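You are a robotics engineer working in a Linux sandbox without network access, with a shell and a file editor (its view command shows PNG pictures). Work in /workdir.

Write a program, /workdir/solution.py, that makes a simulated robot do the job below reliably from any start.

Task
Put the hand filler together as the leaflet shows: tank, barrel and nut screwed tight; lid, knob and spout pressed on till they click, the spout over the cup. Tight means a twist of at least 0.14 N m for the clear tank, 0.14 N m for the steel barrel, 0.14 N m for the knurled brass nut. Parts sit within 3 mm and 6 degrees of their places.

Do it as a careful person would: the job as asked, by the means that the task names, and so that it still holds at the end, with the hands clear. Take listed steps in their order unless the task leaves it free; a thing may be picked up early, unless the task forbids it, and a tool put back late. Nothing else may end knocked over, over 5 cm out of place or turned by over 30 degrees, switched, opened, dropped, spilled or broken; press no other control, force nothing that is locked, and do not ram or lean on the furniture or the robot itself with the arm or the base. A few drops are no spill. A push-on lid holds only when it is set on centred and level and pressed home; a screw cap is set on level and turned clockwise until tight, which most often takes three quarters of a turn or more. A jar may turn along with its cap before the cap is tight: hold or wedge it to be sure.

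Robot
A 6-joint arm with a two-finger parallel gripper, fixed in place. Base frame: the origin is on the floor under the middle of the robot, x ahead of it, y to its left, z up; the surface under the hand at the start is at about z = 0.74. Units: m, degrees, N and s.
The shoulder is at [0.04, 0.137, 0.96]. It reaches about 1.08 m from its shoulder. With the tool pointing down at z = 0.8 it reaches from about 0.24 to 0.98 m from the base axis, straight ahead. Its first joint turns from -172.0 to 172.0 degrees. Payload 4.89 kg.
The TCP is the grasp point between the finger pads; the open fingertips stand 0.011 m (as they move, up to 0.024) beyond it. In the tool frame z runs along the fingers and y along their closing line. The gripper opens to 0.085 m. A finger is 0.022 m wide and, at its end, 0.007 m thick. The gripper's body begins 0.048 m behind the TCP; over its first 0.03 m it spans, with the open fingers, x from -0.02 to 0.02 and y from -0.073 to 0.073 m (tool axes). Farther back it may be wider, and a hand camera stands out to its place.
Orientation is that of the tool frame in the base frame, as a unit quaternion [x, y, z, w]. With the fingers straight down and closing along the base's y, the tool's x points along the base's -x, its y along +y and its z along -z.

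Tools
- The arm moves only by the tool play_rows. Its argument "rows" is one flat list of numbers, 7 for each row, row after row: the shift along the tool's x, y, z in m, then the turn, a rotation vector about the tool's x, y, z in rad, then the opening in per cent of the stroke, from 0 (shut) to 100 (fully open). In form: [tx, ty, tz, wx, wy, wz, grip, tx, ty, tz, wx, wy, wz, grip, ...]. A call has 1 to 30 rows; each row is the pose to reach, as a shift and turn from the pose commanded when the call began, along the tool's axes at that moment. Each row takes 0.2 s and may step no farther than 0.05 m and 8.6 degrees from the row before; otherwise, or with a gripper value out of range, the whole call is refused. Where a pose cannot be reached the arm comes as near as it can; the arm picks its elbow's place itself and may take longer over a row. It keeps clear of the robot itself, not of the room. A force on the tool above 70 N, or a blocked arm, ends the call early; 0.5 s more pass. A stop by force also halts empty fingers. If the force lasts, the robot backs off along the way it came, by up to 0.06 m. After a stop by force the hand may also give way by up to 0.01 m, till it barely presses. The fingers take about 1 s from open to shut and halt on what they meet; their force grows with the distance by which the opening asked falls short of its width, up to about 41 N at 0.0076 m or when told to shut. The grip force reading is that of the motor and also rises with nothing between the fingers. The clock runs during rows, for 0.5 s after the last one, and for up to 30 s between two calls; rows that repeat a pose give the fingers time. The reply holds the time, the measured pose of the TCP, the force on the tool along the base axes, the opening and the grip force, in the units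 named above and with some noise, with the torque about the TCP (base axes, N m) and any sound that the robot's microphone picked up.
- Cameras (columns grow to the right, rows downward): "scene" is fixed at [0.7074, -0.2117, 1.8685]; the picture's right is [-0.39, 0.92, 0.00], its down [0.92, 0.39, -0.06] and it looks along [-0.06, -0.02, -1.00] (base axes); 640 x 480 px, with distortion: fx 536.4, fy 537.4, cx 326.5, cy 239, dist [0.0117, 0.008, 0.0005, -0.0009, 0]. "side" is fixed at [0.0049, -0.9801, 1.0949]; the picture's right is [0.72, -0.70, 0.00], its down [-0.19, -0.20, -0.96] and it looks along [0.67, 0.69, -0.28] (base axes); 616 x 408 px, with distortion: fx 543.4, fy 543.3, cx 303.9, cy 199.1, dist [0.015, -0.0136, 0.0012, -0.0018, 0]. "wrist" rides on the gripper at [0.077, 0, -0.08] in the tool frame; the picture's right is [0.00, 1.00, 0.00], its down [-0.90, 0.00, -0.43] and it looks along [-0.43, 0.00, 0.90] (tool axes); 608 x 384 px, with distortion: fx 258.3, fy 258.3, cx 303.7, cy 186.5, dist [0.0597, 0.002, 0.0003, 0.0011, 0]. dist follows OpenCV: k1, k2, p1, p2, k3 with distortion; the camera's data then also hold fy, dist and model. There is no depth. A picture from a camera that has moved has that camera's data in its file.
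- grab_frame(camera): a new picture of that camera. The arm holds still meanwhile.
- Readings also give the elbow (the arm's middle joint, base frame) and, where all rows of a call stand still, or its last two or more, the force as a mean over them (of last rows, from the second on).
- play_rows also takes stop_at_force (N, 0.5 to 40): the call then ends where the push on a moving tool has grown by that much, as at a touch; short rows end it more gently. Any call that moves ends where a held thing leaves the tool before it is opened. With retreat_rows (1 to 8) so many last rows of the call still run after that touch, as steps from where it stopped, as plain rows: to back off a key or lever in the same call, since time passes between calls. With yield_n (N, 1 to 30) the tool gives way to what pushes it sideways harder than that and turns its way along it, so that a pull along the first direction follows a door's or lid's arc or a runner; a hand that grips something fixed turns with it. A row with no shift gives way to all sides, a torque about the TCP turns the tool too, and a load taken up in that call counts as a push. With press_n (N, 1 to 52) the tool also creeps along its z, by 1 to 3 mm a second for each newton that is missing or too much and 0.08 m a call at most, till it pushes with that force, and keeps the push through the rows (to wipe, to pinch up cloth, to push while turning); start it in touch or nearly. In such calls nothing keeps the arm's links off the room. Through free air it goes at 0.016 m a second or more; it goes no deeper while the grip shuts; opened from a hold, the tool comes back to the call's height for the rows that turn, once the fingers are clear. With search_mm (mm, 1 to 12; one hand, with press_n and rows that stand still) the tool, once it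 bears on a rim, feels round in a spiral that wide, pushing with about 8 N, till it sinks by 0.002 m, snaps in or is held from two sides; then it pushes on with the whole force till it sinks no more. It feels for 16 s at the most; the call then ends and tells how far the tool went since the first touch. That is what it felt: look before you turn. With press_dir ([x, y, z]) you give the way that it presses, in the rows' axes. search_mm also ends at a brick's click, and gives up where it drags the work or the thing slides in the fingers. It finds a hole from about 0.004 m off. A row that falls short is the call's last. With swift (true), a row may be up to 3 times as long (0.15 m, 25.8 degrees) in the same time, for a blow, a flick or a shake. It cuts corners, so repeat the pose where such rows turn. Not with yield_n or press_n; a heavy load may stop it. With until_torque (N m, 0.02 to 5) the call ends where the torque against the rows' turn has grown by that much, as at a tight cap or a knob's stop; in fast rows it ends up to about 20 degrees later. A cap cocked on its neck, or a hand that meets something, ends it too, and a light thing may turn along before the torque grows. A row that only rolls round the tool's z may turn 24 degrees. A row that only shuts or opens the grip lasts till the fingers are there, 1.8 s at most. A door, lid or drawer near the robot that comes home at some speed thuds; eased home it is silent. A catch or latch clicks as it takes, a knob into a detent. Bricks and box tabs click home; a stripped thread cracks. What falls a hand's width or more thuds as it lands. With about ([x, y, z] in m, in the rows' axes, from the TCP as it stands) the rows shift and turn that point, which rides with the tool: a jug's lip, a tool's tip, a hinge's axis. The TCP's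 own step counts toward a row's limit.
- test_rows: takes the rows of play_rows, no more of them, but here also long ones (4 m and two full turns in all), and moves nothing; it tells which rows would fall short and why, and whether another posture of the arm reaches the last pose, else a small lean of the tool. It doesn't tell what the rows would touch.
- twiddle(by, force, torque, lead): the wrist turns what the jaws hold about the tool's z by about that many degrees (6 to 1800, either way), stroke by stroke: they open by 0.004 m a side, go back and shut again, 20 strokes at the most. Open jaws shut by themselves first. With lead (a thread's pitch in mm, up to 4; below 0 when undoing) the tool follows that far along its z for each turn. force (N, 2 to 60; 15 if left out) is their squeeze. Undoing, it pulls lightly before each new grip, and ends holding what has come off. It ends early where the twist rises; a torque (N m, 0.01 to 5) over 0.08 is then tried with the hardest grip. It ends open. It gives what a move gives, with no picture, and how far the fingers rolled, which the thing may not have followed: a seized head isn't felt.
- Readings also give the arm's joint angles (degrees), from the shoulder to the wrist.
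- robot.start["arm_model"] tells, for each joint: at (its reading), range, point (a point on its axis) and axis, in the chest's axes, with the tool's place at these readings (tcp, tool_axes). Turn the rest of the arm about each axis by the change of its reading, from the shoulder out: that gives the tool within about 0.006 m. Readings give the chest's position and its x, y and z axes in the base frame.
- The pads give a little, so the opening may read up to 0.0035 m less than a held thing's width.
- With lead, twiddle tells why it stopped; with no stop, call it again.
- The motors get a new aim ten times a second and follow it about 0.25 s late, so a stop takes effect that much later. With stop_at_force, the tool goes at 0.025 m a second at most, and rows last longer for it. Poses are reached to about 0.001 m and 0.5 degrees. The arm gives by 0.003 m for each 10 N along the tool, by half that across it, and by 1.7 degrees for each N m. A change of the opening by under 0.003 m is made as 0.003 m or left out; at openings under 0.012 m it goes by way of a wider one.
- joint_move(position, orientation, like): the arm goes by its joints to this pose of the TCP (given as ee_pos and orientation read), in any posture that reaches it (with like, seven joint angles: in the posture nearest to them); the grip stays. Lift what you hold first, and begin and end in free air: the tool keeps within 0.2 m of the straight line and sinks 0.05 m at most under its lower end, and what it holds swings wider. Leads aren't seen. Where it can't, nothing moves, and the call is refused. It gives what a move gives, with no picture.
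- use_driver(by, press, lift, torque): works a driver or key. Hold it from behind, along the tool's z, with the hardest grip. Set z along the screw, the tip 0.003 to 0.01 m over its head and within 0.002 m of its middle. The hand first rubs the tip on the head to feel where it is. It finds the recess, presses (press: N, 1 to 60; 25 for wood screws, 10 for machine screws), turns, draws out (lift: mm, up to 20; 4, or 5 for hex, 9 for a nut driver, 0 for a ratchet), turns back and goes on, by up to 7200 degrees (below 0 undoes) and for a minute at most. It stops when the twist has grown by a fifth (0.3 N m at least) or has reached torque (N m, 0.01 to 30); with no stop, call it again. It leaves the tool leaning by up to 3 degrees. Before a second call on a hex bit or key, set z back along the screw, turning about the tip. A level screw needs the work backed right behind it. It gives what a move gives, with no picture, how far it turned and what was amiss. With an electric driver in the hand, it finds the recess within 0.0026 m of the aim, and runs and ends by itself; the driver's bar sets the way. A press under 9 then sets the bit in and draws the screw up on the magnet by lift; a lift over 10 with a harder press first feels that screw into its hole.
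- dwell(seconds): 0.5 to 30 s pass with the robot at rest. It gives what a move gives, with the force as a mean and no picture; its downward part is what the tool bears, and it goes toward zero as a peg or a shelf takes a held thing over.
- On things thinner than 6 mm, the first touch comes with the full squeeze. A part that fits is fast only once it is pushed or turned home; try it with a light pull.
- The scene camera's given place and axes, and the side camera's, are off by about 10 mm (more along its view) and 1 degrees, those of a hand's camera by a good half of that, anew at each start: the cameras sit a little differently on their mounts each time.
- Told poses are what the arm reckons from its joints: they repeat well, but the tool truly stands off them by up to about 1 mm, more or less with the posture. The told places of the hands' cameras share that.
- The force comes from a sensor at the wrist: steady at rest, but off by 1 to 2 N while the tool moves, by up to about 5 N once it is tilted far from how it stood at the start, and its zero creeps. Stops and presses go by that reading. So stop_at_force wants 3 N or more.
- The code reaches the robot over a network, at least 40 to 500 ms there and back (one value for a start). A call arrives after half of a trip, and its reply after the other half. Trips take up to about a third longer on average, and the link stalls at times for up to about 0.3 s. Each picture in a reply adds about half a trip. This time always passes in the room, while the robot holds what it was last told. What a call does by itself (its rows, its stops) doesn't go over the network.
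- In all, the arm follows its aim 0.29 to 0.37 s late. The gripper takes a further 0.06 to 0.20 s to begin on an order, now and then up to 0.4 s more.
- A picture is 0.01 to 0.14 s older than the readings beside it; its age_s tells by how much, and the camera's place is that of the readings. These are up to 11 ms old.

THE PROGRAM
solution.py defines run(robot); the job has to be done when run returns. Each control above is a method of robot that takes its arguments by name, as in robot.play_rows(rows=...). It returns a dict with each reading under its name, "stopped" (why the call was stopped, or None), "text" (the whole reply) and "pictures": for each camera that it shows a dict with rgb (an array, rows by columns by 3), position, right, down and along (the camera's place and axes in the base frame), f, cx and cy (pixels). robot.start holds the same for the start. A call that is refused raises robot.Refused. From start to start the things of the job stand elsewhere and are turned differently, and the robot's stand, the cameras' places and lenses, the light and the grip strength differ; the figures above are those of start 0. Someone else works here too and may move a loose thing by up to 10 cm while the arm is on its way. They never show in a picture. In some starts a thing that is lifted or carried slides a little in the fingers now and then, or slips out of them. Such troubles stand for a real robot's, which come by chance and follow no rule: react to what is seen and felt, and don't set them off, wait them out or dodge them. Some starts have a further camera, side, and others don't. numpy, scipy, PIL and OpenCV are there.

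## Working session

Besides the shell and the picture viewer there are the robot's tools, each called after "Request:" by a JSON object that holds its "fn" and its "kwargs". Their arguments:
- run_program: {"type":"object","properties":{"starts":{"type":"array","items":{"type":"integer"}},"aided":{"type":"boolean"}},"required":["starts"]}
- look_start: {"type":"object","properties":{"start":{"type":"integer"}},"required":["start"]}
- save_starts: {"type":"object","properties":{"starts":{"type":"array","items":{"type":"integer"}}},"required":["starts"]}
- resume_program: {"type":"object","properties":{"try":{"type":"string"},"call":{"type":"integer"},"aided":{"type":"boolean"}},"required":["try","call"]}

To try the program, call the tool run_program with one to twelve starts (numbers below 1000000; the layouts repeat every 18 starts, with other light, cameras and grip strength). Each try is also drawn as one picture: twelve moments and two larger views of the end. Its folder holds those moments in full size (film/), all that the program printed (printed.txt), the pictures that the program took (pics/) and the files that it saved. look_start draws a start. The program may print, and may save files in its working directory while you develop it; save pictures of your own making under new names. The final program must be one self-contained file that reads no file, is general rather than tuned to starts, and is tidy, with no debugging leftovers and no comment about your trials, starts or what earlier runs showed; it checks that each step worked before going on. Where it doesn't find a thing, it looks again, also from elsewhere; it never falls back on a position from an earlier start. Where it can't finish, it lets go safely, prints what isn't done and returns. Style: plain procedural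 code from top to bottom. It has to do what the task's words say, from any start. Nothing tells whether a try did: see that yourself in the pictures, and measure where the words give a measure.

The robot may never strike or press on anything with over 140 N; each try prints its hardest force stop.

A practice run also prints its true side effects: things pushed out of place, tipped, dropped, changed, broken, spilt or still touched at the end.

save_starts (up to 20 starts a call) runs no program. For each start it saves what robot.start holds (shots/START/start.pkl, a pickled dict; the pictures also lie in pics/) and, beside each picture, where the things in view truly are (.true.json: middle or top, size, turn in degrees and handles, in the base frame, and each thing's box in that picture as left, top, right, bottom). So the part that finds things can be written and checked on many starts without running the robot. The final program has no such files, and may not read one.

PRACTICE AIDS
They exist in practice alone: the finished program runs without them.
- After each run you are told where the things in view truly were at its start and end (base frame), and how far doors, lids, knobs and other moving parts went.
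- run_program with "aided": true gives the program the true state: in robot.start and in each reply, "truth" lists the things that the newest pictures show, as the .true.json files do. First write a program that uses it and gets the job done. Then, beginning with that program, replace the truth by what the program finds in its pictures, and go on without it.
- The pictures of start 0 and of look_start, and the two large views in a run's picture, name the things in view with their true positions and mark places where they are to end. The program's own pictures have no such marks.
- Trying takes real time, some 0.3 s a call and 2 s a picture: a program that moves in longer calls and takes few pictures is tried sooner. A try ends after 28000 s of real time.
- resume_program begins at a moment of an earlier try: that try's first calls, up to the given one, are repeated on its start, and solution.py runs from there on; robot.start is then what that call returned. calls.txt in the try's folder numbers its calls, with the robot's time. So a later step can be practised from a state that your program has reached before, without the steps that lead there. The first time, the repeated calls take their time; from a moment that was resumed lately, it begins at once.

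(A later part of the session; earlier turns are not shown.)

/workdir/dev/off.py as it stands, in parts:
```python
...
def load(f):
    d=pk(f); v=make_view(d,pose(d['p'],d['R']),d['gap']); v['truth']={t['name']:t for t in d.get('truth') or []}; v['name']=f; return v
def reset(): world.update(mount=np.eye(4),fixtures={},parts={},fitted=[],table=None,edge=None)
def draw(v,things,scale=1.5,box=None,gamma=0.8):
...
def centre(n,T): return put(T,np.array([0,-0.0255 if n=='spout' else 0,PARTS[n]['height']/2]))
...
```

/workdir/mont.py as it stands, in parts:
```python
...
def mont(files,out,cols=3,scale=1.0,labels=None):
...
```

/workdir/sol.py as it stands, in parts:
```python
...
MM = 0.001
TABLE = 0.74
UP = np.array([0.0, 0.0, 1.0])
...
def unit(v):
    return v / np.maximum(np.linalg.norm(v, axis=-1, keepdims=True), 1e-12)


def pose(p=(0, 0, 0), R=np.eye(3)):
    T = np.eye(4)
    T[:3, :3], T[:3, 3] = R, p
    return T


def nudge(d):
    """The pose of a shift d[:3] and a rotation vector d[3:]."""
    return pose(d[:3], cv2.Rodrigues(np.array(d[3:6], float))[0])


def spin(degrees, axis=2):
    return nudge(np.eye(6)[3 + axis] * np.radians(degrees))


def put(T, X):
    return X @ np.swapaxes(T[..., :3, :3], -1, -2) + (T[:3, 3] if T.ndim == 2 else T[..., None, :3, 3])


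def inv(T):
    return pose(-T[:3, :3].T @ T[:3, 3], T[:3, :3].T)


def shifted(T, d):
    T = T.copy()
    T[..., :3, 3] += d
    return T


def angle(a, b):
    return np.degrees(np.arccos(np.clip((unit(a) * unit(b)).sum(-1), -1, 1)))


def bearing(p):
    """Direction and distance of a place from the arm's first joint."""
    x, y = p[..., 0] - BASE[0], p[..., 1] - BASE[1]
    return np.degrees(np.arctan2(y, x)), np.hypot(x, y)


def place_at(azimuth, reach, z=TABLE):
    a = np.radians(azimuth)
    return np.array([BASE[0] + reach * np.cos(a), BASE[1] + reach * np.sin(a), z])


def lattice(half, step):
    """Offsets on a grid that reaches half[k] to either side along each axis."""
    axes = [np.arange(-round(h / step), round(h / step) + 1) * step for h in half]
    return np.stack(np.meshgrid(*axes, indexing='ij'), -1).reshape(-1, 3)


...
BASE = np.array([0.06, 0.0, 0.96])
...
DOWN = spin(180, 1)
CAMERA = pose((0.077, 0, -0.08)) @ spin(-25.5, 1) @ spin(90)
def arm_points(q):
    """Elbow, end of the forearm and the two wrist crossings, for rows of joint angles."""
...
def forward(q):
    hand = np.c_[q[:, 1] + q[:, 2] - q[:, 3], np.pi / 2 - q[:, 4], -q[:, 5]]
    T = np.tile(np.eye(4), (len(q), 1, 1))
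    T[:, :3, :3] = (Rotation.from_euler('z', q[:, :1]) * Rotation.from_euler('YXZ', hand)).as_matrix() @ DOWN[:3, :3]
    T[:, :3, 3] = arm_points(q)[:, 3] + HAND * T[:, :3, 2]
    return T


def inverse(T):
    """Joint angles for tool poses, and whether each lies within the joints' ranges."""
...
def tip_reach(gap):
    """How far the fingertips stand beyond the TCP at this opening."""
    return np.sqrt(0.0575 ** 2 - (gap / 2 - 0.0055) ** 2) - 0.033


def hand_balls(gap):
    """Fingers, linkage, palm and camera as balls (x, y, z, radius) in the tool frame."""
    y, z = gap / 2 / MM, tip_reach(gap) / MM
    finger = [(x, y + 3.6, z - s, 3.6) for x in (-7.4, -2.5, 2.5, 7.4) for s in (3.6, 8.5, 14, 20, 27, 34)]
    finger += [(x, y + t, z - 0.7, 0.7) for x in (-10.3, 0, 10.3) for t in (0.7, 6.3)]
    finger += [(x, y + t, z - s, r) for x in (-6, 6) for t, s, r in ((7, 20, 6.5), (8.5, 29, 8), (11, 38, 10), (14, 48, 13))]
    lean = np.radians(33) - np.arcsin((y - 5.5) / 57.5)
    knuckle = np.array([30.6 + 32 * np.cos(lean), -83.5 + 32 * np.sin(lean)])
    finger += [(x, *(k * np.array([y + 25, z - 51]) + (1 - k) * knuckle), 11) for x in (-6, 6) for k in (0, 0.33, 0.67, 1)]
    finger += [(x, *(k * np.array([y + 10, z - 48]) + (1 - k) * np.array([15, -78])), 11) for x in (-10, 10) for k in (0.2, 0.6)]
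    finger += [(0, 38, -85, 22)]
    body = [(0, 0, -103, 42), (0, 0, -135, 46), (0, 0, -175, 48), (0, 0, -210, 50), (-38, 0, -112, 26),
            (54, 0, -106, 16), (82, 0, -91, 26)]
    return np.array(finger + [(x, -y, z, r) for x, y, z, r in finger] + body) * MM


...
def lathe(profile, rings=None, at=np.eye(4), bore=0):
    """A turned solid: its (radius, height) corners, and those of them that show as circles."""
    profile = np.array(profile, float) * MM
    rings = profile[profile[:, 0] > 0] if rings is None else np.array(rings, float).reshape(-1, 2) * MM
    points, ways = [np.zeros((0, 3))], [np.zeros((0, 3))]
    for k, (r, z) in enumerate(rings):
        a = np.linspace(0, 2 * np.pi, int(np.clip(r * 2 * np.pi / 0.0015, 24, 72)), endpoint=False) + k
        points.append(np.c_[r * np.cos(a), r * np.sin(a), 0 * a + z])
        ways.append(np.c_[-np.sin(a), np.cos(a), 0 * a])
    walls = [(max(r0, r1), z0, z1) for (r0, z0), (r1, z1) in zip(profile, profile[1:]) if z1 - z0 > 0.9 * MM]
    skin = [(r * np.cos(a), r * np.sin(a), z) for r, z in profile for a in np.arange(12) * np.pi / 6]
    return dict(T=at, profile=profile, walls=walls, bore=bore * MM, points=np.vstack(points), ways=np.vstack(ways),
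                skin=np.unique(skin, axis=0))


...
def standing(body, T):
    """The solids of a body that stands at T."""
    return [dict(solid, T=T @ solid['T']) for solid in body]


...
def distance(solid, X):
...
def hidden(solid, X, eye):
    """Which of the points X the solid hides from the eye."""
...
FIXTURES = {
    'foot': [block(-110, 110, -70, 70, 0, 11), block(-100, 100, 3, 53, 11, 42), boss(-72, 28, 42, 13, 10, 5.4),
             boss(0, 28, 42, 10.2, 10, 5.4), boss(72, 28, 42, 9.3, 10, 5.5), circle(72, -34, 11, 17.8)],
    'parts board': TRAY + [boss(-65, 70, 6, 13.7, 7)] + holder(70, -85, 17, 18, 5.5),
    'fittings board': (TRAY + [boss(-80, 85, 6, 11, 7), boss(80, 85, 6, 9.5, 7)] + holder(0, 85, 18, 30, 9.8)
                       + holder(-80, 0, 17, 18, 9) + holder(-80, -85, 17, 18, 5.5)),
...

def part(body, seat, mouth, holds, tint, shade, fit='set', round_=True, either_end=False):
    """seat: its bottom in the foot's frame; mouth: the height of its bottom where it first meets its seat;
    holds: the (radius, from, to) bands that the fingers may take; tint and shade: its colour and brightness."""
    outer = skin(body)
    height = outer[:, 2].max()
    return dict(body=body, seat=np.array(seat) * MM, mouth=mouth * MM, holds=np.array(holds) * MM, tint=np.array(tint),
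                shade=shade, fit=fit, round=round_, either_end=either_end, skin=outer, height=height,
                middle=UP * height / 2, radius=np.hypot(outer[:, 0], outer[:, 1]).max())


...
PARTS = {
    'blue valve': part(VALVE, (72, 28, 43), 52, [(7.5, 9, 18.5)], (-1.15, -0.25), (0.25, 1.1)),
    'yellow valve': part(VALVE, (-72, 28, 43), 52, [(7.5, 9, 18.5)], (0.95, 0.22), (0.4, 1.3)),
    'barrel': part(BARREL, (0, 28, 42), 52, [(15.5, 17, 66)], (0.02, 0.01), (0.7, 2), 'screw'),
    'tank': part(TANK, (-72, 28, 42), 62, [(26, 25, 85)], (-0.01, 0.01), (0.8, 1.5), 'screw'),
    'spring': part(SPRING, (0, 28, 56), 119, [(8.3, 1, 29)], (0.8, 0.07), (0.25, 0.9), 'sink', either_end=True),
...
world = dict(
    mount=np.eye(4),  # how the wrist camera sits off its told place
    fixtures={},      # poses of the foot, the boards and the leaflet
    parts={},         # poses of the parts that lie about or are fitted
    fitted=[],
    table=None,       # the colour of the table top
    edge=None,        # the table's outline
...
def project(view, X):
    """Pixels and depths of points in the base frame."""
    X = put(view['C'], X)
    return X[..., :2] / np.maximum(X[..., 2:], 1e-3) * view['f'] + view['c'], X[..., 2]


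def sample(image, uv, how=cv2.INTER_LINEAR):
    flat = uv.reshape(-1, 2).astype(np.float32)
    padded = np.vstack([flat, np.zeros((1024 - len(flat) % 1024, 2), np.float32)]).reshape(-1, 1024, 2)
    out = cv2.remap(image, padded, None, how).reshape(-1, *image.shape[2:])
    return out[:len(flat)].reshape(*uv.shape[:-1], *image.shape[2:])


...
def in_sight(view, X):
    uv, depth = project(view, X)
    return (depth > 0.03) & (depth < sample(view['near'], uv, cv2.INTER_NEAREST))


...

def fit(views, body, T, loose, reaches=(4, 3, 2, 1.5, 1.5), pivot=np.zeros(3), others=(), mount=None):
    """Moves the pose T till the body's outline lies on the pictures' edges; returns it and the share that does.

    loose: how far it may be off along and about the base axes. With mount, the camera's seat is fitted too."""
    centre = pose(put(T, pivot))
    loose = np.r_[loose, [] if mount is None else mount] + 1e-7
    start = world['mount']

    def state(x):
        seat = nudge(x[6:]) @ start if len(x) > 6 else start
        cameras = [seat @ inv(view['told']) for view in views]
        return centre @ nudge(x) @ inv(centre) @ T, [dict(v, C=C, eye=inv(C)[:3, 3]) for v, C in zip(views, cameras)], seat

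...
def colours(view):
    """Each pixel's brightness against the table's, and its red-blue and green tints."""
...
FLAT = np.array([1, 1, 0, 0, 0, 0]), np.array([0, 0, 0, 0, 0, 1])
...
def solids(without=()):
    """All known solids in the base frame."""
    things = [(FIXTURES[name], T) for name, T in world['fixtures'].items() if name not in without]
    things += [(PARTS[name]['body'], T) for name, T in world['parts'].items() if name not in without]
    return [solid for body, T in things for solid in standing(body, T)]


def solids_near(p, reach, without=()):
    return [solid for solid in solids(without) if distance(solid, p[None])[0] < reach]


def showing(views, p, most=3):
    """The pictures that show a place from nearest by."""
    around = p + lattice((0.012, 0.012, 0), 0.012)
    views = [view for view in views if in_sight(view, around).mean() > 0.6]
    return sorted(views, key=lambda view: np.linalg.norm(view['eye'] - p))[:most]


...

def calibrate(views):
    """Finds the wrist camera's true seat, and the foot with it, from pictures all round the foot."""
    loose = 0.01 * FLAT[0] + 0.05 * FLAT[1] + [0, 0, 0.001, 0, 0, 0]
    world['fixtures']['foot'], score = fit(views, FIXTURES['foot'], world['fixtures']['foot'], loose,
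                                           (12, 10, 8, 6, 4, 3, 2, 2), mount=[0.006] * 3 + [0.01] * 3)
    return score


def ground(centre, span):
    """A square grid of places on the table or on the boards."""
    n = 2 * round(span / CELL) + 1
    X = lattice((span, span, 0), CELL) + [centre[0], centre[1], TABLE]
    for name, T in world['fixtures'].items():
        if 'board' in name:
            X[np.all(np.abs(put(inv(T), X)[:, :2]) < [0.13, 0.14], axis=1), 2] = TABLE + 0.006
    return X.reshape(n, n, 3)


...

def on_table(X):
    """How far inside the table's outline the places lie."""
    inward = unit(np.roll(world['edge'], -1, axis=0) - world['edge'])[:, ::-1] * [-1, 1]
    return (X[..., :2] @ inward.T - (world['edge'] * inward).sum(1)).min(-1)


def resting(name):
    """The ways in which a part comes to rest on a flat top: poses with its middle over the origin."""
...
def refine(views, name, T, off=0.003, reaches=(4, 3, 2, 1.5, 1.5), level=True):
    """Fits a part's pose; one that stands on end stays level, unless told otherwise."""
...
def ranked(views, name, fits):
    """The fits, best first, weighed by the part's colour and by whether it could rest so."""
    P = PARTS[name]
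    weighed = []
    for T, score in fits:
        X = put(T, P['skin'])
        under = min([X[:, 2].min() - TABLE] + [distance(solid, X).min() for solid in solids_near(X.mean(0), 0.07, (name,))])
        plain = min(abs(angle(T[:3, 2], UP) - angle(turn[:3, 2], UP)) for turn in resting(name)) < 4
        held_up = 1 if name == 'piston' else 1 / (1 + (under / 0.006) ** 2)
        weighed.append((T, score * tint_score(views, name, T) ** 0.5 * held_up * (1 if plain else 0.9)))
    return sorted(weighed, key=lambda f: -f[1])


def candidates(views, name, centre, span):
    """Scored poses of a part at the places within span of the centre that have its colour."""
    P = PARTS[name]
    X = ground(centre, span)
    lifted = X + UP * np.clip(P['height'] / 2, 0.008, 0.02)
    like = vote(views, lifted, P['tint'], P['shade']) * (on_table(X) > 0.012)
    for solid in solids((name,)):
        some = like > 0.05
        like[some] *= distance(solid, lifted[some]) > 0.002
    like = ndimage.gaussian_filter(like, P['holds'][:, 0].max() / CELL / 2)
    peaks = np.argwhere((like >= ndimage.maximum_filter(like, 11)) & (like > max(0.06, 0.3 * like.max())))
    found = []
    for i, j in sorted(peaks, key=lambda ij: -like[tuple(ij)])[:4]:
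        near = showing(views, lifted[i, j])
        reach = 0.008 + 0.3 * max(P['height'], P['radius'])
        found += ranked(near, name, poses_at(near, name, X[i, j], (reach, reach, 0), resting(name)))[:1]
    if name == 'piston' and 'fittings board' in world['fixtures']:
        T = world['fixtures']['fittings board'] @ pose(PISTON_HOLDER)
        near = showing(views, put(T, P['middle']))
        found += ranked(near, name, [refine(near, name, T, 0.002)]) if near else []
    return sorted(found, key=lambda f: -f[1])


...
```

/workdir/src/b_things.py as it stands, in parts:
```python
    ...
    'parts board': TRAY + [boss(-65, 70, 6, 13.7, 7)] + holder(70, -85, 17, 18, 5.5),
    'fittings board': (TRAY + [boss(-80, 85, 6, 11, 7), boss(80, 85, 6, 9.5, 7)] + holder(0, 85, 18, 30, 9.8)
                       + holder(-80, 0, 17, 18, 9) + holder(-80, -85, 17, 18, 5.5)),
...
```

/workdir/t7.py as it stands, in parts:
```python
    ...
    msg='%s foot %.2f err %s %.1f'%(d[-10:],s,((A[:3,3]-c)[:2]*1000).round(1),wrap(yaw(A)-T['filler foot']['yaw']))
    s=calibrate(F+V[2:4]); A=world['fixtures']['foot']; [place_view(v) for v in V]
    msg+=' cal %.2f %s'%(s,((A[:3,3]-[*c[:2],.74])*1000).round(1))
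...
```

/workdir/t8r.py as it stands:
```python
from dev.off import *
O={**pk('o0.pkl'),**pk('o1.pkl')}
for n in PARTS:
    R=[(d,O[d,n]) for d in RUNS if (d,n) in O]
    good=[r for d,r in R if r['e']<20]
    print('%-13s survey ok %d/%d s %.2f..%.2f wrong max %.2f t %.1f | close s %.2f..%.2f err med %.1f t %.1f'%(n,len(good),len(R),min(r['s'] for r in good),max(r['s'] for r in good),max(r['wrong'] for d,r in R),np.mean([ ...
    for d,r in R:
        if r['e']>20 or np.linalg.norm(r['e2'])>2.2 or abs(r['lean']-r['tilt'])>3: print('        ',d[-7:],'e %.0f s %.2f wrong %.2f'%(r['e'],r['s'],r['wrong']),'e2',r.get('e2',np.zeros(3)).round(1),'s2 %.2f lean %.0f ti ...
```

```bash
cd /workdir && python - <<'E'
s=open('src/a_geometry.py').read()
s=s.replace("""    skin = [(r * np.cos(a), r * np.sin(a), z) for r, z in profile for a in np.arange(12) * np.pi / 6]
""","""    levels = np.vstack([np.linspace(a, b, int(abs(b[1] - a[1]) / 0.015) + 2) for a, b in zip(profile, profile[1:])])
    skin = [(r * np.cos(a), r * np.sin(a), z) for r, z in levels for a in np.arange(12) * np.pi / 6]
""")
s=s.replace("""def hand_balls(gap):""","""def facing(yaw, pitch=0, roll=0):
    \"\"\"The tool pointing down, with its camera toward the robot at yaw 0 and straight down at pitch 25.5.\"\"\"
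    return spin(yaw) @ spin(pitch, 1) @ spin(roll, 0) @ DOWN


def hand_balls(gap):""")
open('src/a_geometry.py','w').write(s)
s=open('src/d_finding.py').read()
s=s.replace("like[some] *= distance(solid, lifted[some]) > 0.002","like[some] *= distance(dict(solid, bore=0), lifted[some]) > 0.002")
s=s.replace("found += ranked(near, name, [refine(near, name, T, 0.002)]) if near else []","found += [(T, 1.6 * score) for T, score in ranked(near, name, [refine(near, name, T, 0.002)] if near else [])]")
s=s.replace("""for turn in resting(name)) < 4""","""for turn in resting(name)) < 2""")
s=s.replace('''    """A square grid of places on the table or on the boards."""''','''    """A square grid of places on the table, the boards and the foot."""''')
s=s.replace("""        if 'board' in name:
            X[np.all(np.abs(put(inv(T), X)[:, :2]) < [0.13, 0.14], axis=1), 2] = TABLE + 0.006
""","""        for top in standing(FIXTURES[name][:{'foot': 2, 'leaflet': 0}.get(name, 1)], T):
            X[np.all(np.abs(put(inv(top['T']), X)[:, :2]) < top['half'][:2], axis=1), 2] = top['T'][2, 3] + top['half'][2]
""")
i=s.index('def calibrate'); j=s.index('def ground')
s=s[:i]+'''def calibrate(views):
    """Finds the wrist camera's true seat, and the foot with it, from pictures all round the foot."""
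    loose, play = 0.01 * FLAT[0] + 0.05 * FLAT[1] + [0, 0, 0.001, 0, 0, 0], np.repeat([0.005, 0.01], 3)
    tried = []
    for start in np.random.default_rng(0).normal(size=(30, 6)) * play * 0.7:
        world['mount'] = nudge(start if tried else 0 * start)
        T, score = fit(views, FIXTURES['foot'], world['fixtures']['foot'], loose, (12, 10, 8, 6, 4, 3, 2), mount=play)
        tried.append((score, T, world['mount']))
        score, T, world['mount'] = max(tried, key=lambda t: t[0])
        if len(tried) > 5 and score > 0.4:
            break
    world['fixtures']['foot'], score = fit(views, FIXTURES['foot'], T, loose, (3, 2, 2, 1.5), mount=play)
    return score


'''+s[j:]
s=s.replace('''def on_table(X):
    """How far inside the table's outline the places lie."""
    inward = unit(np.roll(world['edge'], -1, axis=0) - world['edge'])[:, ::-1] * [-1, 1]
    return (X[..., :2] @ inward.T - (world['edge'] * inward).sum(1)).min(-1)
''','''def on_table(X, walls=False):
    """How far inside the table's outline the places lie; with walls, only its ends and its far side count."""
    inward = unit(np.roll(world['edge'], -1, axis=0) - world['edge'])[:, ::-1] * [-1, 1]
    offset = (world['edge'] * inward).sum(1)
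    counts = (inward @ BASE[:2] - offset > 0.2) | (not walls)
    return (X[..., :2] @ inward[counts].T - offset[counts]).min(-1, initial=9)
''')
open('src/d_finding.py','w').write(s)
s=open('src/c_vision.py').read()
s=s.replace("pivot=np.zeros(3), others=(), mount=None):","pivot=np.zeros(3), others=(), mount=None, axes=np.eye(3)):")
s=s.replace("along and about the base axes. With mount","along and about the axes. With mount").replace("centre = pose(put(T, pivot))","centre = pose(put(T, pivot), axes)")
open('src/c_vision.py','w').write(s)
E
cat > src/e_planning.py <<'E'


# ---------------------------------------------------------------- planning

OPEN = 0.085
ARM_RADII = np.array([0.075, 0.065, 0.065, 0.06, 0.055, 0.055])
APPROACH, LIFT = 0.04, 0.045
SLANTS = (0, 12, 24, 35, 45, 55, 70, 90, 110, 125, 135, 145, 160)


def room(X, radii, obstacles):
    """For each row of balls, how far it is from the table and the obstacles, up to 4 cm."""
    shape, X = X.shape[:-1], X.reshape(-1, 3)
    radii = np.broadcast_to(radii, shape).ravel()
    free = np.minimum(X[:, 2] - TABLE - radii, 0.04)
    low, high = X.T - radii - 0.04, X.T + radii + 0.04
    for solid in obstacles:
        outer = put(solid['T'], solid['skin'])
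        near = np.flatnonzero(low[2] < outer[:, 2].max())
        for k in (0, 1):
            near = near[(low[k, near] < outer[:, k].max()) & (high[k, near] > outer[:, k].min())]
        if len(near):
            free[near] = np.minimum(free[near], distance(solid, X[near]) - radii[near])
    return free.reshape(shape).min(-1)


def clearance(T, gap, obstacles, load=np.zeros((0, 3))):
    """How far the hand, the points that it carries and the arm keep off everything; -1 out of reach."""
    q, reached = inverse(T)
    balls = np.vstack([hand_balls(gap), np.c_[load, np.zeros(len(load))]])
    X, arm = put(T, balls[:, :3]), arm_points(q)
    arm = np.concatenate([arm, arm[:, :1] + np.array([[0.4], [0.7]]) * (arm[:, 1:2] - arm[:, :1])], 1)
    big = balls[:, 3] > 0.02
    walls = np.c_[on_table(X[:, big], True) - balls[big, 3], on_table(arm[:, 1:4], True) - ARM_RADII[1:4]].min(1) + 0.01
    free = np.minimum.reduce([room(X, balls[:, 3], obstacles), room(arm, ARM_RADII, obstacles) - 0.005, walls])
    return np.where(reached, free, -1)


def effort(a, b):
    """How far the joints turn between tool poses, in degrees, with the last one counting less."""
    return (np.degrees(np.abs(inverse(a)[0] - inverse(b)[0])) * [1, 1, 1, 1, 1, 0.4]).max(1)


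def joint_line(a, b, step):
    """Tool poses from a to b along a line of the joints, no more than step and 6 degrees apart."""
    qa, qb = inverse(np.array([a, b]))[0]
    fine = forward(np.linspace(qa, qb, 41))
    turn = Rotation.from_matrix(fine[1:, :3, :3] @ fine[:-1, :3, :3].transpose(0, 2, 1)).magnitude().max()
    n = int(40 * max(np.linalg.norm(np.diff(fine[:, :3, 3], axis=0), axis=1).max() / step, np.degrees(turn) / 6)) + 1
    path = forward(np.linspace(qa, qb, n + 1))[1:]
    path[-1] = b
    return path


def route(start, goal, gap, obstacles, load, step):
    """The lowest path that keeps well off everything, or None. It rests a moment at each corner."""
    ends = np.array([start, goal])
    at_ends = clearance(ends, gap, obstacles, load)
    options = []
    for rise in (None, 0.0, 0.03, 0.06, 0.1, 0.15, 0.22):
        for inward in (0, 0.07, 0.16):
            vias = ends.copy()
            if rise is not None:
                vias[:, 2, 3] = ends[:, 2, 3].max() + rise
            vias[:, :2, 3] -= inward * unit(ends[:, :2, 3] - BASE[:2])
            if not inverse(vias)[1].all() and (rise is not None or inward):
                continue
            corners = [start] + [T for T, end in zip(vias, ends) if np.abs(T - end).max() > 0.002] + [goal]
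            legs = [joint_line(a, b, step) for a, b in zip(corners, corners[1:])]
            path = np.vstack([np.vstack([leg, leg[-1:]]) for leg in legs])[:-1]
            between = np.vstack([joint_line(a, b, 0.008) for a, b in zip(corners, corners[1:])])
            away = np.linalg.norm(between[:, None, :2, 3] - ends[:, :2, 3], axis=2)
            wanted = np.minimum((at_ends + 0.3 * away).min(1), 0.025) - 0.002
            free = clearance(between, gap, obstacles, load)
            lack = (wanted - free).max()
            if lack <= 0:
                return path
            if (free > np.minimum(wanted, 0.004)).all():
                options.append((lack, path))
    return min(options, key=lambda option: option[0])[1] if options else None


def viewpoint(start, X, without, other=None, slant=30):
    """A tool pose from which the camera has a clear, close view of the points X, unlike that from the other eye."""
    p = X.mean(0)
    ways = [(yaw, pitch, roll, far) for yaw in range(-150, 151, 30) for pitch in (-35, -20, -5, 10, 25)
            for roll in (-20, 0, 20) for far in (0.17, 0.21, 0.27)]
    T = np.array([aimed(p, bearing(p)[0] + yaw, pitch, roll, far) for yaw, pitch, roll, far in ways])
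    eyes = put(T, CAMERA[None, :3, 3])[:, 0]
    cost = (0.008 * effort(T, start) + np.abs(ways) @ [0, 0.005, 0.01, 10] + 0.03 * np.abs(angle(eyes - p, UP) - slant)
            + (0 if other is None else 0.08 * np.maximum(45 - angle(eyes - p, other - p), 0)))
    cost[clearance(T, OPEN, solids()) < 0.022] = np.inf
    others = solids_near(p, 0.15, without)
    best = np.inf, None
    for k in np.argsort(cost)[:120]:
        if cost[k] < best[0]:
            covered = np.any([hidden(solid, X, eyes[k]) for solid in others] + [X[:, 0] > 9], axis=0).mean()
            best = min(best, (cost[k] + 5 * covered + 3 * shunned(T[k]), T[k]), key=lambda b: b[0])
    return best[1]


def aimed(p, yaw, pitch, roll, far):
    """The tool pose at which the camera looks at p from so far off."""
    T = facing(yaw, pitch, roll)
    return shifted(T, p - put(T @ CAMERA, UP * far))


def shunned(T):
    """How often tool poses much like these have failed before."""
    return sum((np.linalg.norm(T[..., :3, 3] - S[:3, 3], axis=-1) < 0.03) & (np.abs(T - S)[..., :3, :3].max((-1, -2)) < 0.3)
               for S in world['shunned'])


def grips(name):
    """Ways to hold a part across its y: the tool's pose in its frame, and width, slant, lever and merit of each."""
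    P = PARTS[name]
    if 'grips' not in P:
        poses, figures = [], []
        for r, z0, z1 in P['holds']:
            line, tip = np.arange(z0, z1, 0.5 * MM)[:, None] * UP, tip_reach(2 * r)
            for slant in np.unique(np.r_[SLANTS, -np.array(SLANTS), 180]):
                spots = [(across, depth) for across in ((-6, 0, 6) if slant % 180 else (0,)) for depth in (2, 3.5, 5, 8, 12)]
                for z in np.linspace(z0 + 3 * MM, z1 - 3 * MM, min(int((z1 - z0) / 0.004) + 1, 6)):
                    for across, depth in spots:
                        G = pose(UP * z) @ spin(slant, 1) @ DOWN @ pose((across * MM, 0, depth * MM - tip))
                        X = put(inv(G), line)
                        touch = (np.abs(X[:, 0]) < 0.0105) & (X[:, 2] < tip - 0.5 * MM) & (X[:, 2] > tip - 0.025)
                        if touch.sum() >= 10:
                            merit = 20 * (1 - np.exp(-touch.sum() / 20)) - 300 * abs(X[touch, 0].mean()) - 100 * r
                            poses.append(G)
                            figures.append((2 * r, abs(slant), abs(line[touch, 2].mean() - P['height'] / 2), merit))
        P['grips'] = np.array(poses), np.array(figures)
    return P['grips']


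def worth(free):
    return np.where(free > 1.2 * MM, -14 * np.exp(-np.abs(free) / 0.002), -np.inf)


def best_placing(name, G, width, targets, obstacles, seated):
    """Of the target poses of a part held at G, the one that suits the arm best, and its merit."""
    P = PARTS[name]
    if P['round']:
        targets = np.vstack([targets, targets @ spin(180)])
    T = targets @ G
    tilt = angle(T[:, :3, 2], -UP)
    q, reached = inverse(T)
    merit = -0.12 * tilt - 0.02 * np.degrees(np.abs(q[:, 5]) + np.abs(q[:, 4] - np.pi / 2)) - 20 * shunned(T)
    keep = reached & (tilt < 62) & inverse(shifted(T, UP * (P['mouth'] - P['seat'][2] + 0.02 if seated else LIFT)))[1]
    if not keep.any():
        return None, -np.inf
    targets, T, merit = targets[keep], T[keep], merit[keep]
    free = clearance(T, width, obstacles)
    if seated and P['fit'] == 'screw':
        free[:] = np.minimum(free, clearance(T, min(width + 0.02, OPEN), obstacles)).min()
    elif free.max() > MM:
        for back in (0, APPROACH):
            free = np.minimum(free, clearance(T @ pose(-UP * back), width + 0.006, obstacles))
    merit = merit + worth(free)
    return targets[merit.argmax()], merit.max()


def best_opening(T, width, obstacles):
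    """For each grasp, the opening with which the fingers get there most freely, and that freedom."""
    gaps = np.minimum(width + np.array([0.015, 0.01, 0.006]), OPEN)
    way = (T[:, None] @ np.array([pose(-UP * back) for back in (0, 0.008, 0.018, 0.029, APPROACH)])).reshape(-1, 4, 4)
    free = np.array([clearance(way, gap, obstacles).reshape(len(T), -1).min(1) for gap in gaps])
    return gaps[free.argmax(0)], free.max(0)


def plan_move(name, targets, steepest=180, seated=False):
    """A grasp with which a part can be taken from where it lies to one of the target poses, or None."""
    P, A = PARTS[name], world['parts'][name]
    holds, figures = grips(name)
    able = (figures[:, 1] <= steepest) & (np.abs(figures[:, 1] - angle(targets[0, :3, 2], UP)) < 62)
    holds, (width, slant, lever, merit) = holds[able], figures[able].T
    level = np.degrees(np.arctan2(A[2, 1], A[2, 0]))
    ends = (A, A @ pose(UP * P['height']) @ spin(180, 1))[:1 + P['either_end']]
    frames = np.array([end @ spin(roll + level * (1 - 2 * k)) for k, end in enumerate(ends) for roll in range(0, 360, 10)])
    T = (frames[:, None] @ holds).reshape(-1, 4, 4)
    frame, hold = np.divmod(np.arange(len(T)), len(holds))
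    tilt, slope = angle(T[:, :3, 2], -UP), np.abs(T[:, 2, 1])
    merit = merit[hold] - 150 * lever[hold] * np.hypot(*A[:2, 2]) - 0.12 * tilt - 10 * slope
    kept = np.flatnonzero((tilt < 62) & (slope < 0.7))
    q, reached = inverse(T[kept])
    merit[kept] -= 0.015 * np.degrees(np.abs(q[:, 5])) + 20 * shunned(T[kept])
    kept = kept[reached & inverse(shifted(T[kept], UP * LIFT))[1]]
    bound = merit - 0.12 * np.abs(slant[hold] - angle(targets[0, :3, 2], UP))
    kept = kept[np.argsort(-bound[kept])]
    others, own = solids((name,)), standing(P['body'], A)
    best, placings = dict(merit=-np.inf), {}
    for batch in np.array_split(kept, len(kept) // 200 + 1):
        for w in np.unique(width):
            some = batch[(width[hold[batch]] == w) & (bound[batch] > best['merit'] + 2)]
            if len(some):
                balls = hand_balls(w)
                some = some[room(put(T[some], balls[:, :3]), balls[:, 3], own) > -0.6 * MM]
            if len(some):
                shut = clearance(T[some], w, others)
                some, shut = some[shut > 1.2 * MM], shut[shut > 1.2 * MM]
            if not len(some):
                continue
            gaps, free = best_opening(T[some], w, others + own)
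            gains = worth(np.minimum(free, shut))
            for k, gap, gain in sorted(zip(some, gaps, gains), key=lambda c: -bound[c[0]] - c[2]):
                if bound[k] + gain > best['merit'] + 2:
                    G, key = (holds[hold[k]], hold[k]) if P['round'] else (inv(A) @ T[k], k)
                    if key not in placings:
                        placings[key] = best_placing(name, G, w, targets, others, seated)
                    if merit[k] + gain + placings[key][1] > best['merit']:
                        best = dict(merit=merit[k] + gain + placings[key][1], part=T[k] @ inv(G), hold=G, gap=gap,
                                    width=w, target=placings[key][0])
    return best if 'hold' in best else None


def seat_of(name):
    return world['fixtures']['foot'] @ pose(PARTS[name]['seat'])


def plan_fitting(name):
    """A grasp that takes a standing part straight to its seat, or None."""
    P, lean = PARTS[name], angle(world['parts'][name][:3, 2], UP)
    if (min(lean, 180 - lean) if P['either_end'] else lean) > 8:
        return None
    release = seat_of(name) if P['fit'] != 'sink' else shifted(seat_of(name), UP * (P['mouth'] - P['seat'][2] - 0.014))
    targets = np.array([release @ spin(yaw) for yaw in (range(0, 180, 15) if P['round'] else (0,))])
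    return plan_move(name, targets, 0 if P['fit'] == 'screw' else 24, True)


def free_spot(name):
    """A place on the bare table, within easy reach and well away from everything."""
    azimuth = bearing(world['fixtures']['foot'][:3, 3])[0]
    X = np.array([place_at(azimuth + a, r) for a in range(-52, 53, 4) for r in np.arange(0.4, 0.72, 0.02)])
    free = np.minimum.reduce([distance(solid, X + UP * 0.01) for solid in solids((name,))] + [on_table(X) - 0.02])
    trip = np.linalg.norm(X - world['parts'][name][:3, 3], axis=1)
    return X[np.argmax(np.minimum(free, 0.13) - 0.06 * trip - 0.2 * np.abs(bearing(X)[1] - 0.55))]


def plan_standing(name):
    """A grasp that stands a part up on a free spot or, failing that, lays it there with its top toward the robot."""
    spot = pose(free_spot(name))
    plan = plan_move(name, np.array([spot @ spin(yaw) for yaw in range(0, 180 if PARTS[name]['round'] else 360, 15)]), 55)
    lying = [turn for turn in resting(name) if abs(turn[2, 2]) < 0.5]
    if plan is None and lying:
        yaws = bearing(spot[:3, 3])[0] + 180 + np.arange(-75, 76, 25)
        plan = plan_move(name, np.array([spot @ spin(yaw) @ turn for turn in lying[-1 if PARTS[name]['round'] else 0:] for yaw in yaws]))
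    return plan
E
python - <<'E'
s=open('/workdir/src/c_vision.py').read()
s=s.replace("""    fitted=[],
""","""    fitted=[],        # the parts that are in their seats
    shunned=[],       # tool poses that came to nothing
""")
open('/workdir/src/c_vision.py','w').write(s)
s=open('/workdir/dev/off.py').read()
s=s.replace("fitted=[],","fitted=[],shunned=[],")
open('/workdir/dev/off.py','w').write(s)
E
./bld.sh sol.py; export OMP_NUM_THREADS=1 OPENBLAS_NUM_THREADS=1
sed -i 's/s=calibrate(F+V\[2:4\])/s=calibrate(F+V[2:4])/' t7.py; time python t7.py
```

```text
06_start10 foot 0.46 err [6.  2.6] 0.1 cal 0.56 [ 0.6  0.1 -0.6] | par 0.45 [0.2 0.8] 0.6 rel 30 0.59 | fit 0.54 [ 0.5 -0.4] -0.5 rel -19 0.75 | leaf 0.58 [  0.  95. 133.] 0.0 12s
07_start36 foot 0.32 err [-7.7  3.4] -1.2 cal 0.51 [ 0.5 -0.5  0.6] | par 0.43 [-0.5  0.6] -0.5 rel 29 0.64 | fit 0.49 [ 0.  -1.7] -0.1 rel -17 0.89 | leaf 0.53 [ -1.  93. 133.] 0.2 12s
07_start37 foot 0.37 err [-4.2 -4.4] 0.0 cal 0.45 [ 1.1 -0.  -0. ] | par 0.40 [-0.3 -0.2] 0.0 rel 29 0.58 | fit 0.42 [0.2 0.6] 0.1 rel -20 0.81 | leaf 0.55 [ -1.  94. 133.] -0.0 15s
07_start38 foot 0.60 err [-2.8 -6.5] 0.2 cal 0.55 [ 0.1 -0.1  0.7] | par 0.51 [-0.5  0.8] 0.1 rel 21 0.77 | fit 0.57 [0.6 0.2] 0.3 rel -21 0.81 | leaf 0.66 [ -1.  92. 133.] -0.1 12s
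07_start39 foot 0.40 err [-4.1  1.6] -0.4 cal 0.51 [-0.3  0.5 -0.3] | par 0.47 [0.4 0.2] 0.2 rel 33 0.57 | fit 0.55 [-0.8  1.2] 0.4 rel -16 0.85 | leaf 0.36 [  1.  91. 133.] -1.3 13s
07_start42 foot 0.54 err [-3.7 -6.5] 0.4 cal 0.55 [0.1 0.3 0.5] | par 0.45 [ 0.  -0.2] -0.0 rel 23 0.63 | fit 0.53 [0.3 0.6] -0.0 rel -21 0.88 | leaf 0.66 [  0.  94. 133.] -0.3 14s
07_start43 foot 0.39 err [ 4.2 -1.4] 0.3 cal 0.54 [ 0.3 -0.5  0.2] | par 0.50 [-0.1 -0.8] 0.4 rel 25 0.61 | fit 0.53 [ 1.1 -1.1] -0.0 rel -21 0.91 | leaf 0.63 [ -0.  93. 133.] 0.5 16s
08_start40 foot 0.35 err [10.6 -1.2] 0.4 cal 0.52 [-0.1 -0.4 -0.5] | par 0.42 [0.3 0.1] -0.1 rel 36 0.57 | fit 0.52 [0.5 0.5] -0.2 rel -16 0.81 | leaf 0.68 [ -0.  95. 133.] -0.0 19s
08_start41 foot 0.38 err [-0.6  7.1] 0.9 cal 0.52 [ 0.   0.8 -0.6] | par 0.40 [3.6 1.4] 0.3 rel 28 0.58 | fit 0.53 [0.9 0.8] 0.1 rel -21 0.81 | leaf 0.67 [  2.  94. 133.] -0.3 18s
08_start44 foot 0.43 err [-4.7  4.9] -0.4 cal 0.52 [ 0.6 -0.8 -0.7] | par 0.47 [ 1.8 -0.9] 0.5 rel 28 0.57 | fit 0.57 [ 1. -0.] 0.1 rel -23 0.78 | leaf 0.69 [ -1.  94. 133.] 0.3 15s
08_start45 foot 0.48 err [5.8 4.8] 0.0 cal 0.56 [ 1.1 -0.5 -0.8] | par 0.45 [ 1.5 -0. ] 0.4 rel 28 0.58 | fit 0.62 [0.8 0.1] 0.1 rel -19 0.85 | leaf 0.67 [ -0.  93. 133.] -0.3 15s
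08_start47 foot 0.40 err [0.3 6.1] 0.7 cal 0.47 [-0.7 -0.5 -0.2] | par 0.35 [-0.8  0. ] -0.0 rel 23 0.61 | fit 0.42 [-0.6 -0.5] -0.5 rel -19 0.88 | leaf 0.57 [ -2.  94. 133.] -0.1 15s
08_start48 foot 0.46 err [-3.3  1.5] -0.6 cal 0.57 [ 0.5  0.9 -0.2] | par 0.58 [0.  1.2] -0.3 rel 32 0.54 | fit 0.62 [0.4 0.6] 0.1 rel -20 0.74 | leaf 0.67 [  1.  95. 133.] -0.3 15s
08_start49 foot 0.56 err [ 2.3 -5.7] 0.9 cal 0.54 [ 0.6  0.1 -1.1] | par 0.48 [-0.7 -0.1] 0.3 rel 24 0.63 | fit 0.59 [-0.5 -0.2] -0.1 rel -20 0.87 | leaf 0.62 [ -0.  94. 133.] 0.4 15s
08_start50 foot 0.60 err [-7.5 -4.9] -0.1 cal 0.54 [-0.6 -0.7 -0.3] | par 0.50 [0.3 0.2] 0.0 rel 26 0.66 | fit 0.61 [-0.5 -0.3] 0.2 rel -18 0.89 | leaf 0.68 [ -1.  94. 133.] 0.1 15s
08_start51 foot 0.53 err [-4.7 -2.1] 0.6 cal 0.51 [-0.2  0.6 -0.5] | par 0.47 [0.1 0.6] -0.2 rel 32 0.59 | fit 0.55 [-0.2  0.4] -0.3 rel -20 0.77 | leaf 0.63 [ -0.  95. 133.] 0.1 11s
08_start52 foot 0.50 err [ 4.1 -2.5] -1.0 cal 0.52 [-0.9 -0.6 -0.5] | par 0.48 [-0.1  0.1] 0.1 rel 29 0.60 | fit 0.57 [-1.5  0.4] 0.1 rel -16 0.85 | leaf 0.66 [  1.  94. 133.] 0.4 11s
08_start53 foot 0.42 err [0.2 1.2] -0.3 cal 0.52 [ 0.7 -0.2 -0.3] | par 0.40 [0.1 0.7] -0.3 rel 25 0.62 | fit 0.53 [0.3 0.1] -0.1 rel -19 0.88 | leaf 0.57 [ -0.  94. 133.] -0.3 11s
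real	4m13.388s
user	4m13.437s
sys	0m1.929s
```

```bash
cd /workdir && export OMP_NUM_THREADS=1 OPENBLAS_NUM_THREADS=1; time (python t8.py 0 2 & python t8.py 1 2; wait); python t8r.py
```

```text
blue valve    survey ok 18/18 s 0.38..0.48 wrong max 0.00 t 0.5 | close s 0.30..0.43 err med 1.0 t 1.2
yellow valve  survey ok 18/18 s 0.50..0.67 wrong max 0.40 t 0.7 | close s 0.46..0.65 err med 1.1 t 1.2
barrel        survey ok 17/18 s 0.24..0.46 wrong max 0.28 t 1.5 | close s 0.15..0.48 err med 1.1 t 1.9
         start52 e 338 s 0.12 wrong 0.12 e2 [-332.7  -47.4   35.6] s2 0.00 lean 86 tilt 91
tank          survey ok 18/18 s 0.21..0.47 wrong max 0.16 t 1.6 | close s 0.30..0.60 err med 1.1 t 1.9
spring        survey ok 17/18 s 0.28..0.56 wrong max 0.24 t 0.4 | close s 0.24..0.57 err med 1.1 t 0.7
         start36 e 27 s 0.24 wrong 0.24 e2 [ 10.2  -3.7 -10. ] s2 0.16 lean 90 tilt 0
         start39 e 2 s 0.45 wrong 0.00 e2 [-0.2  0.5  0.8] s2 0.31 lean 4 tilt 0
         start48 e 8 s 0.28 wrong 0.00 e2 [ 0.7  0.3 -2.4] s2 0.24 lean 46 tilt 43
strainer      survey ok 18/18 s 0.34..0.55 wrong max 0.00 t 0.4 | close s 0.36..0.53 err med 1.4 t 1.7
piston        survey ok 17/18 s 0.37..0.62 wrong max 0.45 t 1.5 | close s 0.17..0.39 err med 0.9 t 1.7
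         start37 e 86 s 0.45 wrong 0.45 e2 [ 65.3  26.2 -40.2] s2 0.26 lean 92 tilt 0
lid           survey ok 18/18 s 0.27..0.49 wrong max 0.12 t 0.6 | close s 0.21..0.34 err med 1.0 t 1.2
nut           survey ok 18/18 s 0.42..0.72 wrong max 0.31 t 0.7 | close s 0.48..0.64 err med 0.9 t 1.2
ring          survey ok 18/18 s 0.48..0.71 wrong max 0.00 t 0.3 | close s 0.45..0.69 err med 1.1 t 0.8
knob          survey ok 18/18 s 0.28..0.48 wrong max 0.22 t 0.8 | close s 0.21..0.41 err med 1.0 t 1.2
cup           survey ok 18/18 s 0.43..0.63 wrong max 0.00 t 0.7 | close s 0.45..0.70 err med 1.0 t 1.3
spout         survey ok 17/18 s 0.33..0.61 wrong max 0.32 t 3.5 | close s 0.23..0.51 err med 1.3 t 2.3
         start49 e 52 s 0.32 wrong 0.32 e2 [-0.1  0.7 -1.3] s2 0.40 lean 90 tilt 90
real	4m51.333s
user	9m31.040s
sys	0m2.461s
```

```bash
cd /workdir && cat > t12.py <<'E'
from dev.off import *
O={**pk('o0.pkl'),**pk('o1.pkl')}
ims=[]
for k,n in ((52,'barrel'),(36,'spring'),(37,'piston'),(49,'spout')):
    d=[d for d in RUNS if d.endswith('start%d'%k)][0]; reset(); world.update(O[d])
    V=[load(f) for f in sorted(glob.glob(d+'/*survey.pkl'))]; c=np.array(O[d,n]['truth']['centre']); del world['parts'][n]
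    cs=candidates(V,n,world['fixtures']['foot'][:3,3],0.72); print(k,n,[(round(s,2),np.linalg.norm(centre(n,A)-c).round(3)) for A,s in cs])
    for v in showing(V,c): ims.append(draw(v,[(PARTS[n]['body'],A) for A,s in cs[:1]],400,c+lattice((.09,.09,0),.09)))
mont(ims,'v/a.png',3)
E
python t12.py
```

```text
52 barrel [(np.float64(0.12), np.float64(0.338)), (np.float64(0.1), np.float64(0.326)), (np.float64(0.07), np.float64(0.573)), (np.float64(0.06), np.float64(0.118))]
36 spring [(np.float64(0.24), np.float64(0.027))]
37 piston [(np.float64(0.48), np.float64(0.086)), (np.float64(0.43), np.float64(0.0)), (np.float64(0.15), np.float64(0.184)), (np.float64(0.13), np.float64(0.177)), (np.float64(0.09), np.float64(0.59))]
49 spout [(np.float64(0.32), np.float64(0.052)), (np.float64(0.18), np.float64(0.38)), (np.float64(0.15), np.float64(0.457)), (np.float64(0.15), np.float64(0.395))]
```

View /workdir/v/a.png

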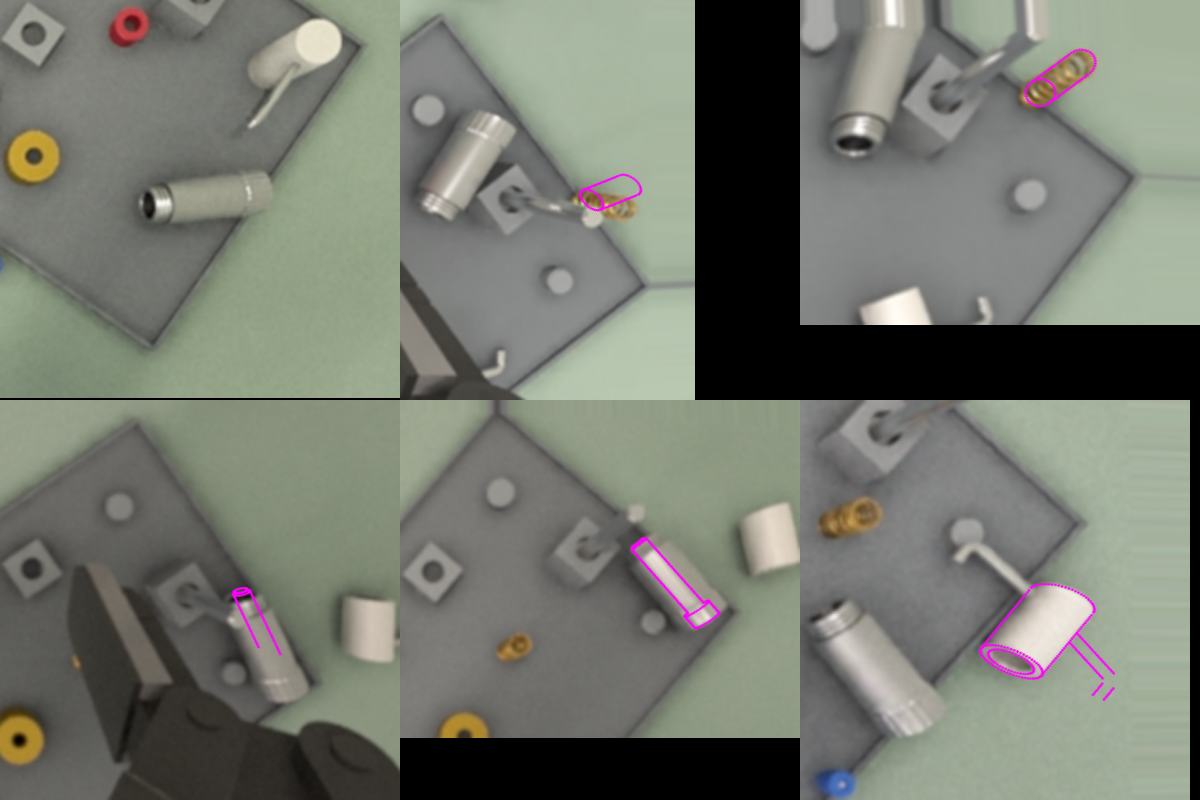

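```bash
cd /workdir && cat > t13.py <<'E'
from dev.off import *
O={**pk('o0.pkl'),**pk('o1.pkl')}
R={}
for d in RUNS:
    reset(); world.update(O[d]); V=[load(f) for f in sorted(glob.glob(d+'/*survey.pkl'))]
    for n in ('barrel','tank','spout','lid','knob','board','table'):
        if n=='board': X=put(world['fixtures']['fittings board'],lattice((.1,.1,0),.02)+[0,0,.006])
        elif n=='table': X=put(world['fixtures']['fittings board'],lattice((.1,.03,0),.02)+[0,-.2,0])
        else: X=np.array(O[d,n]['truth']['centre'] if n!='spout' else put(O[d,n]['A'],PARTS[n]['middle']))+lattice((.008,.008,0),.004)
        c=np.vstack([sample(colours(v),project(v,X[in_sight(v,X)])[0]) for v in V])
        R.setdefault(n,[]).append(np.median(c,axis=0))
for n in R:
    print(n); print(np.array(R[n]).T.round(2))
E
python t13.py
```

```text
barrel
[[ 1.03  0.97  1.07  1.15  0.95  0.9   1.34  1.02  1.04  0.91  1.17  1.    0.98  1.19  0.99  0.99  0.96  0.97]
 [ 0.04  0.04  0.01  0.02  0.03  0.04 -0.02  0.02  0.01  0.05 -0.01  0.03  0.05  0.    0.06  0.04  0.04  0.06]
 [ 0.04  0.04  0.02  0.02  0.04  0.05  0.02  0.04  0.03  0.04  0.03  0.03  0.04  0.03  0.05  0.05  0.05  0.04]]
tank
[[ 1.    1.15  1.2   1.15  1.16  1.12  1.16  1.14  0.99  1.17  1.14  1.14  1.1   1.17  1.12  1.16  1.17  1.18]
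 [-0.01 -0.02 -0.02 -0.01 -0.03 -0.02 -0.02 -0.03 -0.02 -0.02 -0.02 -0.02 -0.01 -0.02 -0.01 -0.02 -0.03 -0.01]
 [ 0.02  0.03  0.03  0.02  0.03  0.03  0.03  0.02  0.02  0.02  0.03  0.02  0.03  0.04  0.03  0.03  0.03  0.02]]
spout
[[1.57 1.54 1.47 1.46 1.6  1.4  1.46 1.4  1.52 1.38 1.53 1.52 1.5  1.37 1.57 1.42 1.08 1.47]
 [0.04 0.03 0.05 0.06 0.05 0.05 0.05 0.03 0.05 0.07 0.03 0.05 0.07 0.04 0.07 0.05 0.03 0.07]
 [0.02 0.03 0.02 0.03 0.02 0.03 0.03 0.02 0.02 0.03 0.03 0.03 0.02 0.03 0.03 0.04 0.03 0.02]]
lid
[[ 0.37  0.44  0.37  0.31  0.36  0.38  0.33  0.32  0.34  0.37  0.4   0.39  0.38  0.37  0.39  0.4   0.36  0.35]
 [ 0.    0.01  0.03  0.01 -0.    0.    0.02  0.03  0.03 -0.01  0.03  0.01 -0.    0.02 -0.    0.02  0.03  0.01]
 [ 0.01  0.02  0.01  0.02  0.02  0.02  0.02  0.01  0.01  0.01  0.02  0.02  0.01  0.02  0.02  0.02  0.02  0.01]]
knob
[[ 0.38  0.32  0.35  0.34  0.47  0.43  0.34  0.35  0.5   0.35  0.34  0.36  0.35  0.33  0.48  0.42  0.44  0.3 ]
 [ 0.01  0.03  0.03  0.01  0.01  0.01 -0.02 -0.01  0.02 -0.    0.02  0.01  0.01  0.03  0.    0.01  0.03  0.02]
 [ 0.02  0.04  0.02  0.03  0.02  0.03  0.03  0.02  0.01  0.02  0.03  0.02  0.03  0.03  0.02  0.03  0.03  0.02]]
board
[[ 0.72  0.68  0.69  0.69  0.65  0.65  0.69  0.69  0.7   0.68  0.69  0.67  0.71  0.64  0.69  0.7   0.65  0.7 ]
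 [-0.08 -0.06 -0.06 -0.07 -0.08 -0.08 -0.07 -0.07 -0.07 -0.08 -0.06 -0.07 -0.08 -0.06 -0.07 -0.06 -0.06 -0.07]
 [ 0.02  0.03  0.02  0.02  0.03  0.03  0.03  0.02  0.02  0.02  0.03  0.03  0.03  0.03  0.03  0.03  0.03  0.02]]
table
[[ 1.08  0.97  1.03  1.05  0.95  0.94  0.98  1.06  1.06  1.08  0.98  0.95  1.07  0.98  1.02  1.08  0.99  0.96]
 [-0.03 -0.01 -0.02 -0.01 -0.02 -0.01 -0.03 -0.02 -0.02 -0.02 -0.01 -0.01 -0.01 -0.01 -0.01 -0.01 -0.02 -0.01]
 [ 0.09  0.11  0.1   0.1   0.11  0.11  0.11  0.1   0.1   0.09  0.11  0.11  0.1   0.11  0.11  0.1   0.11  0.11]]
```

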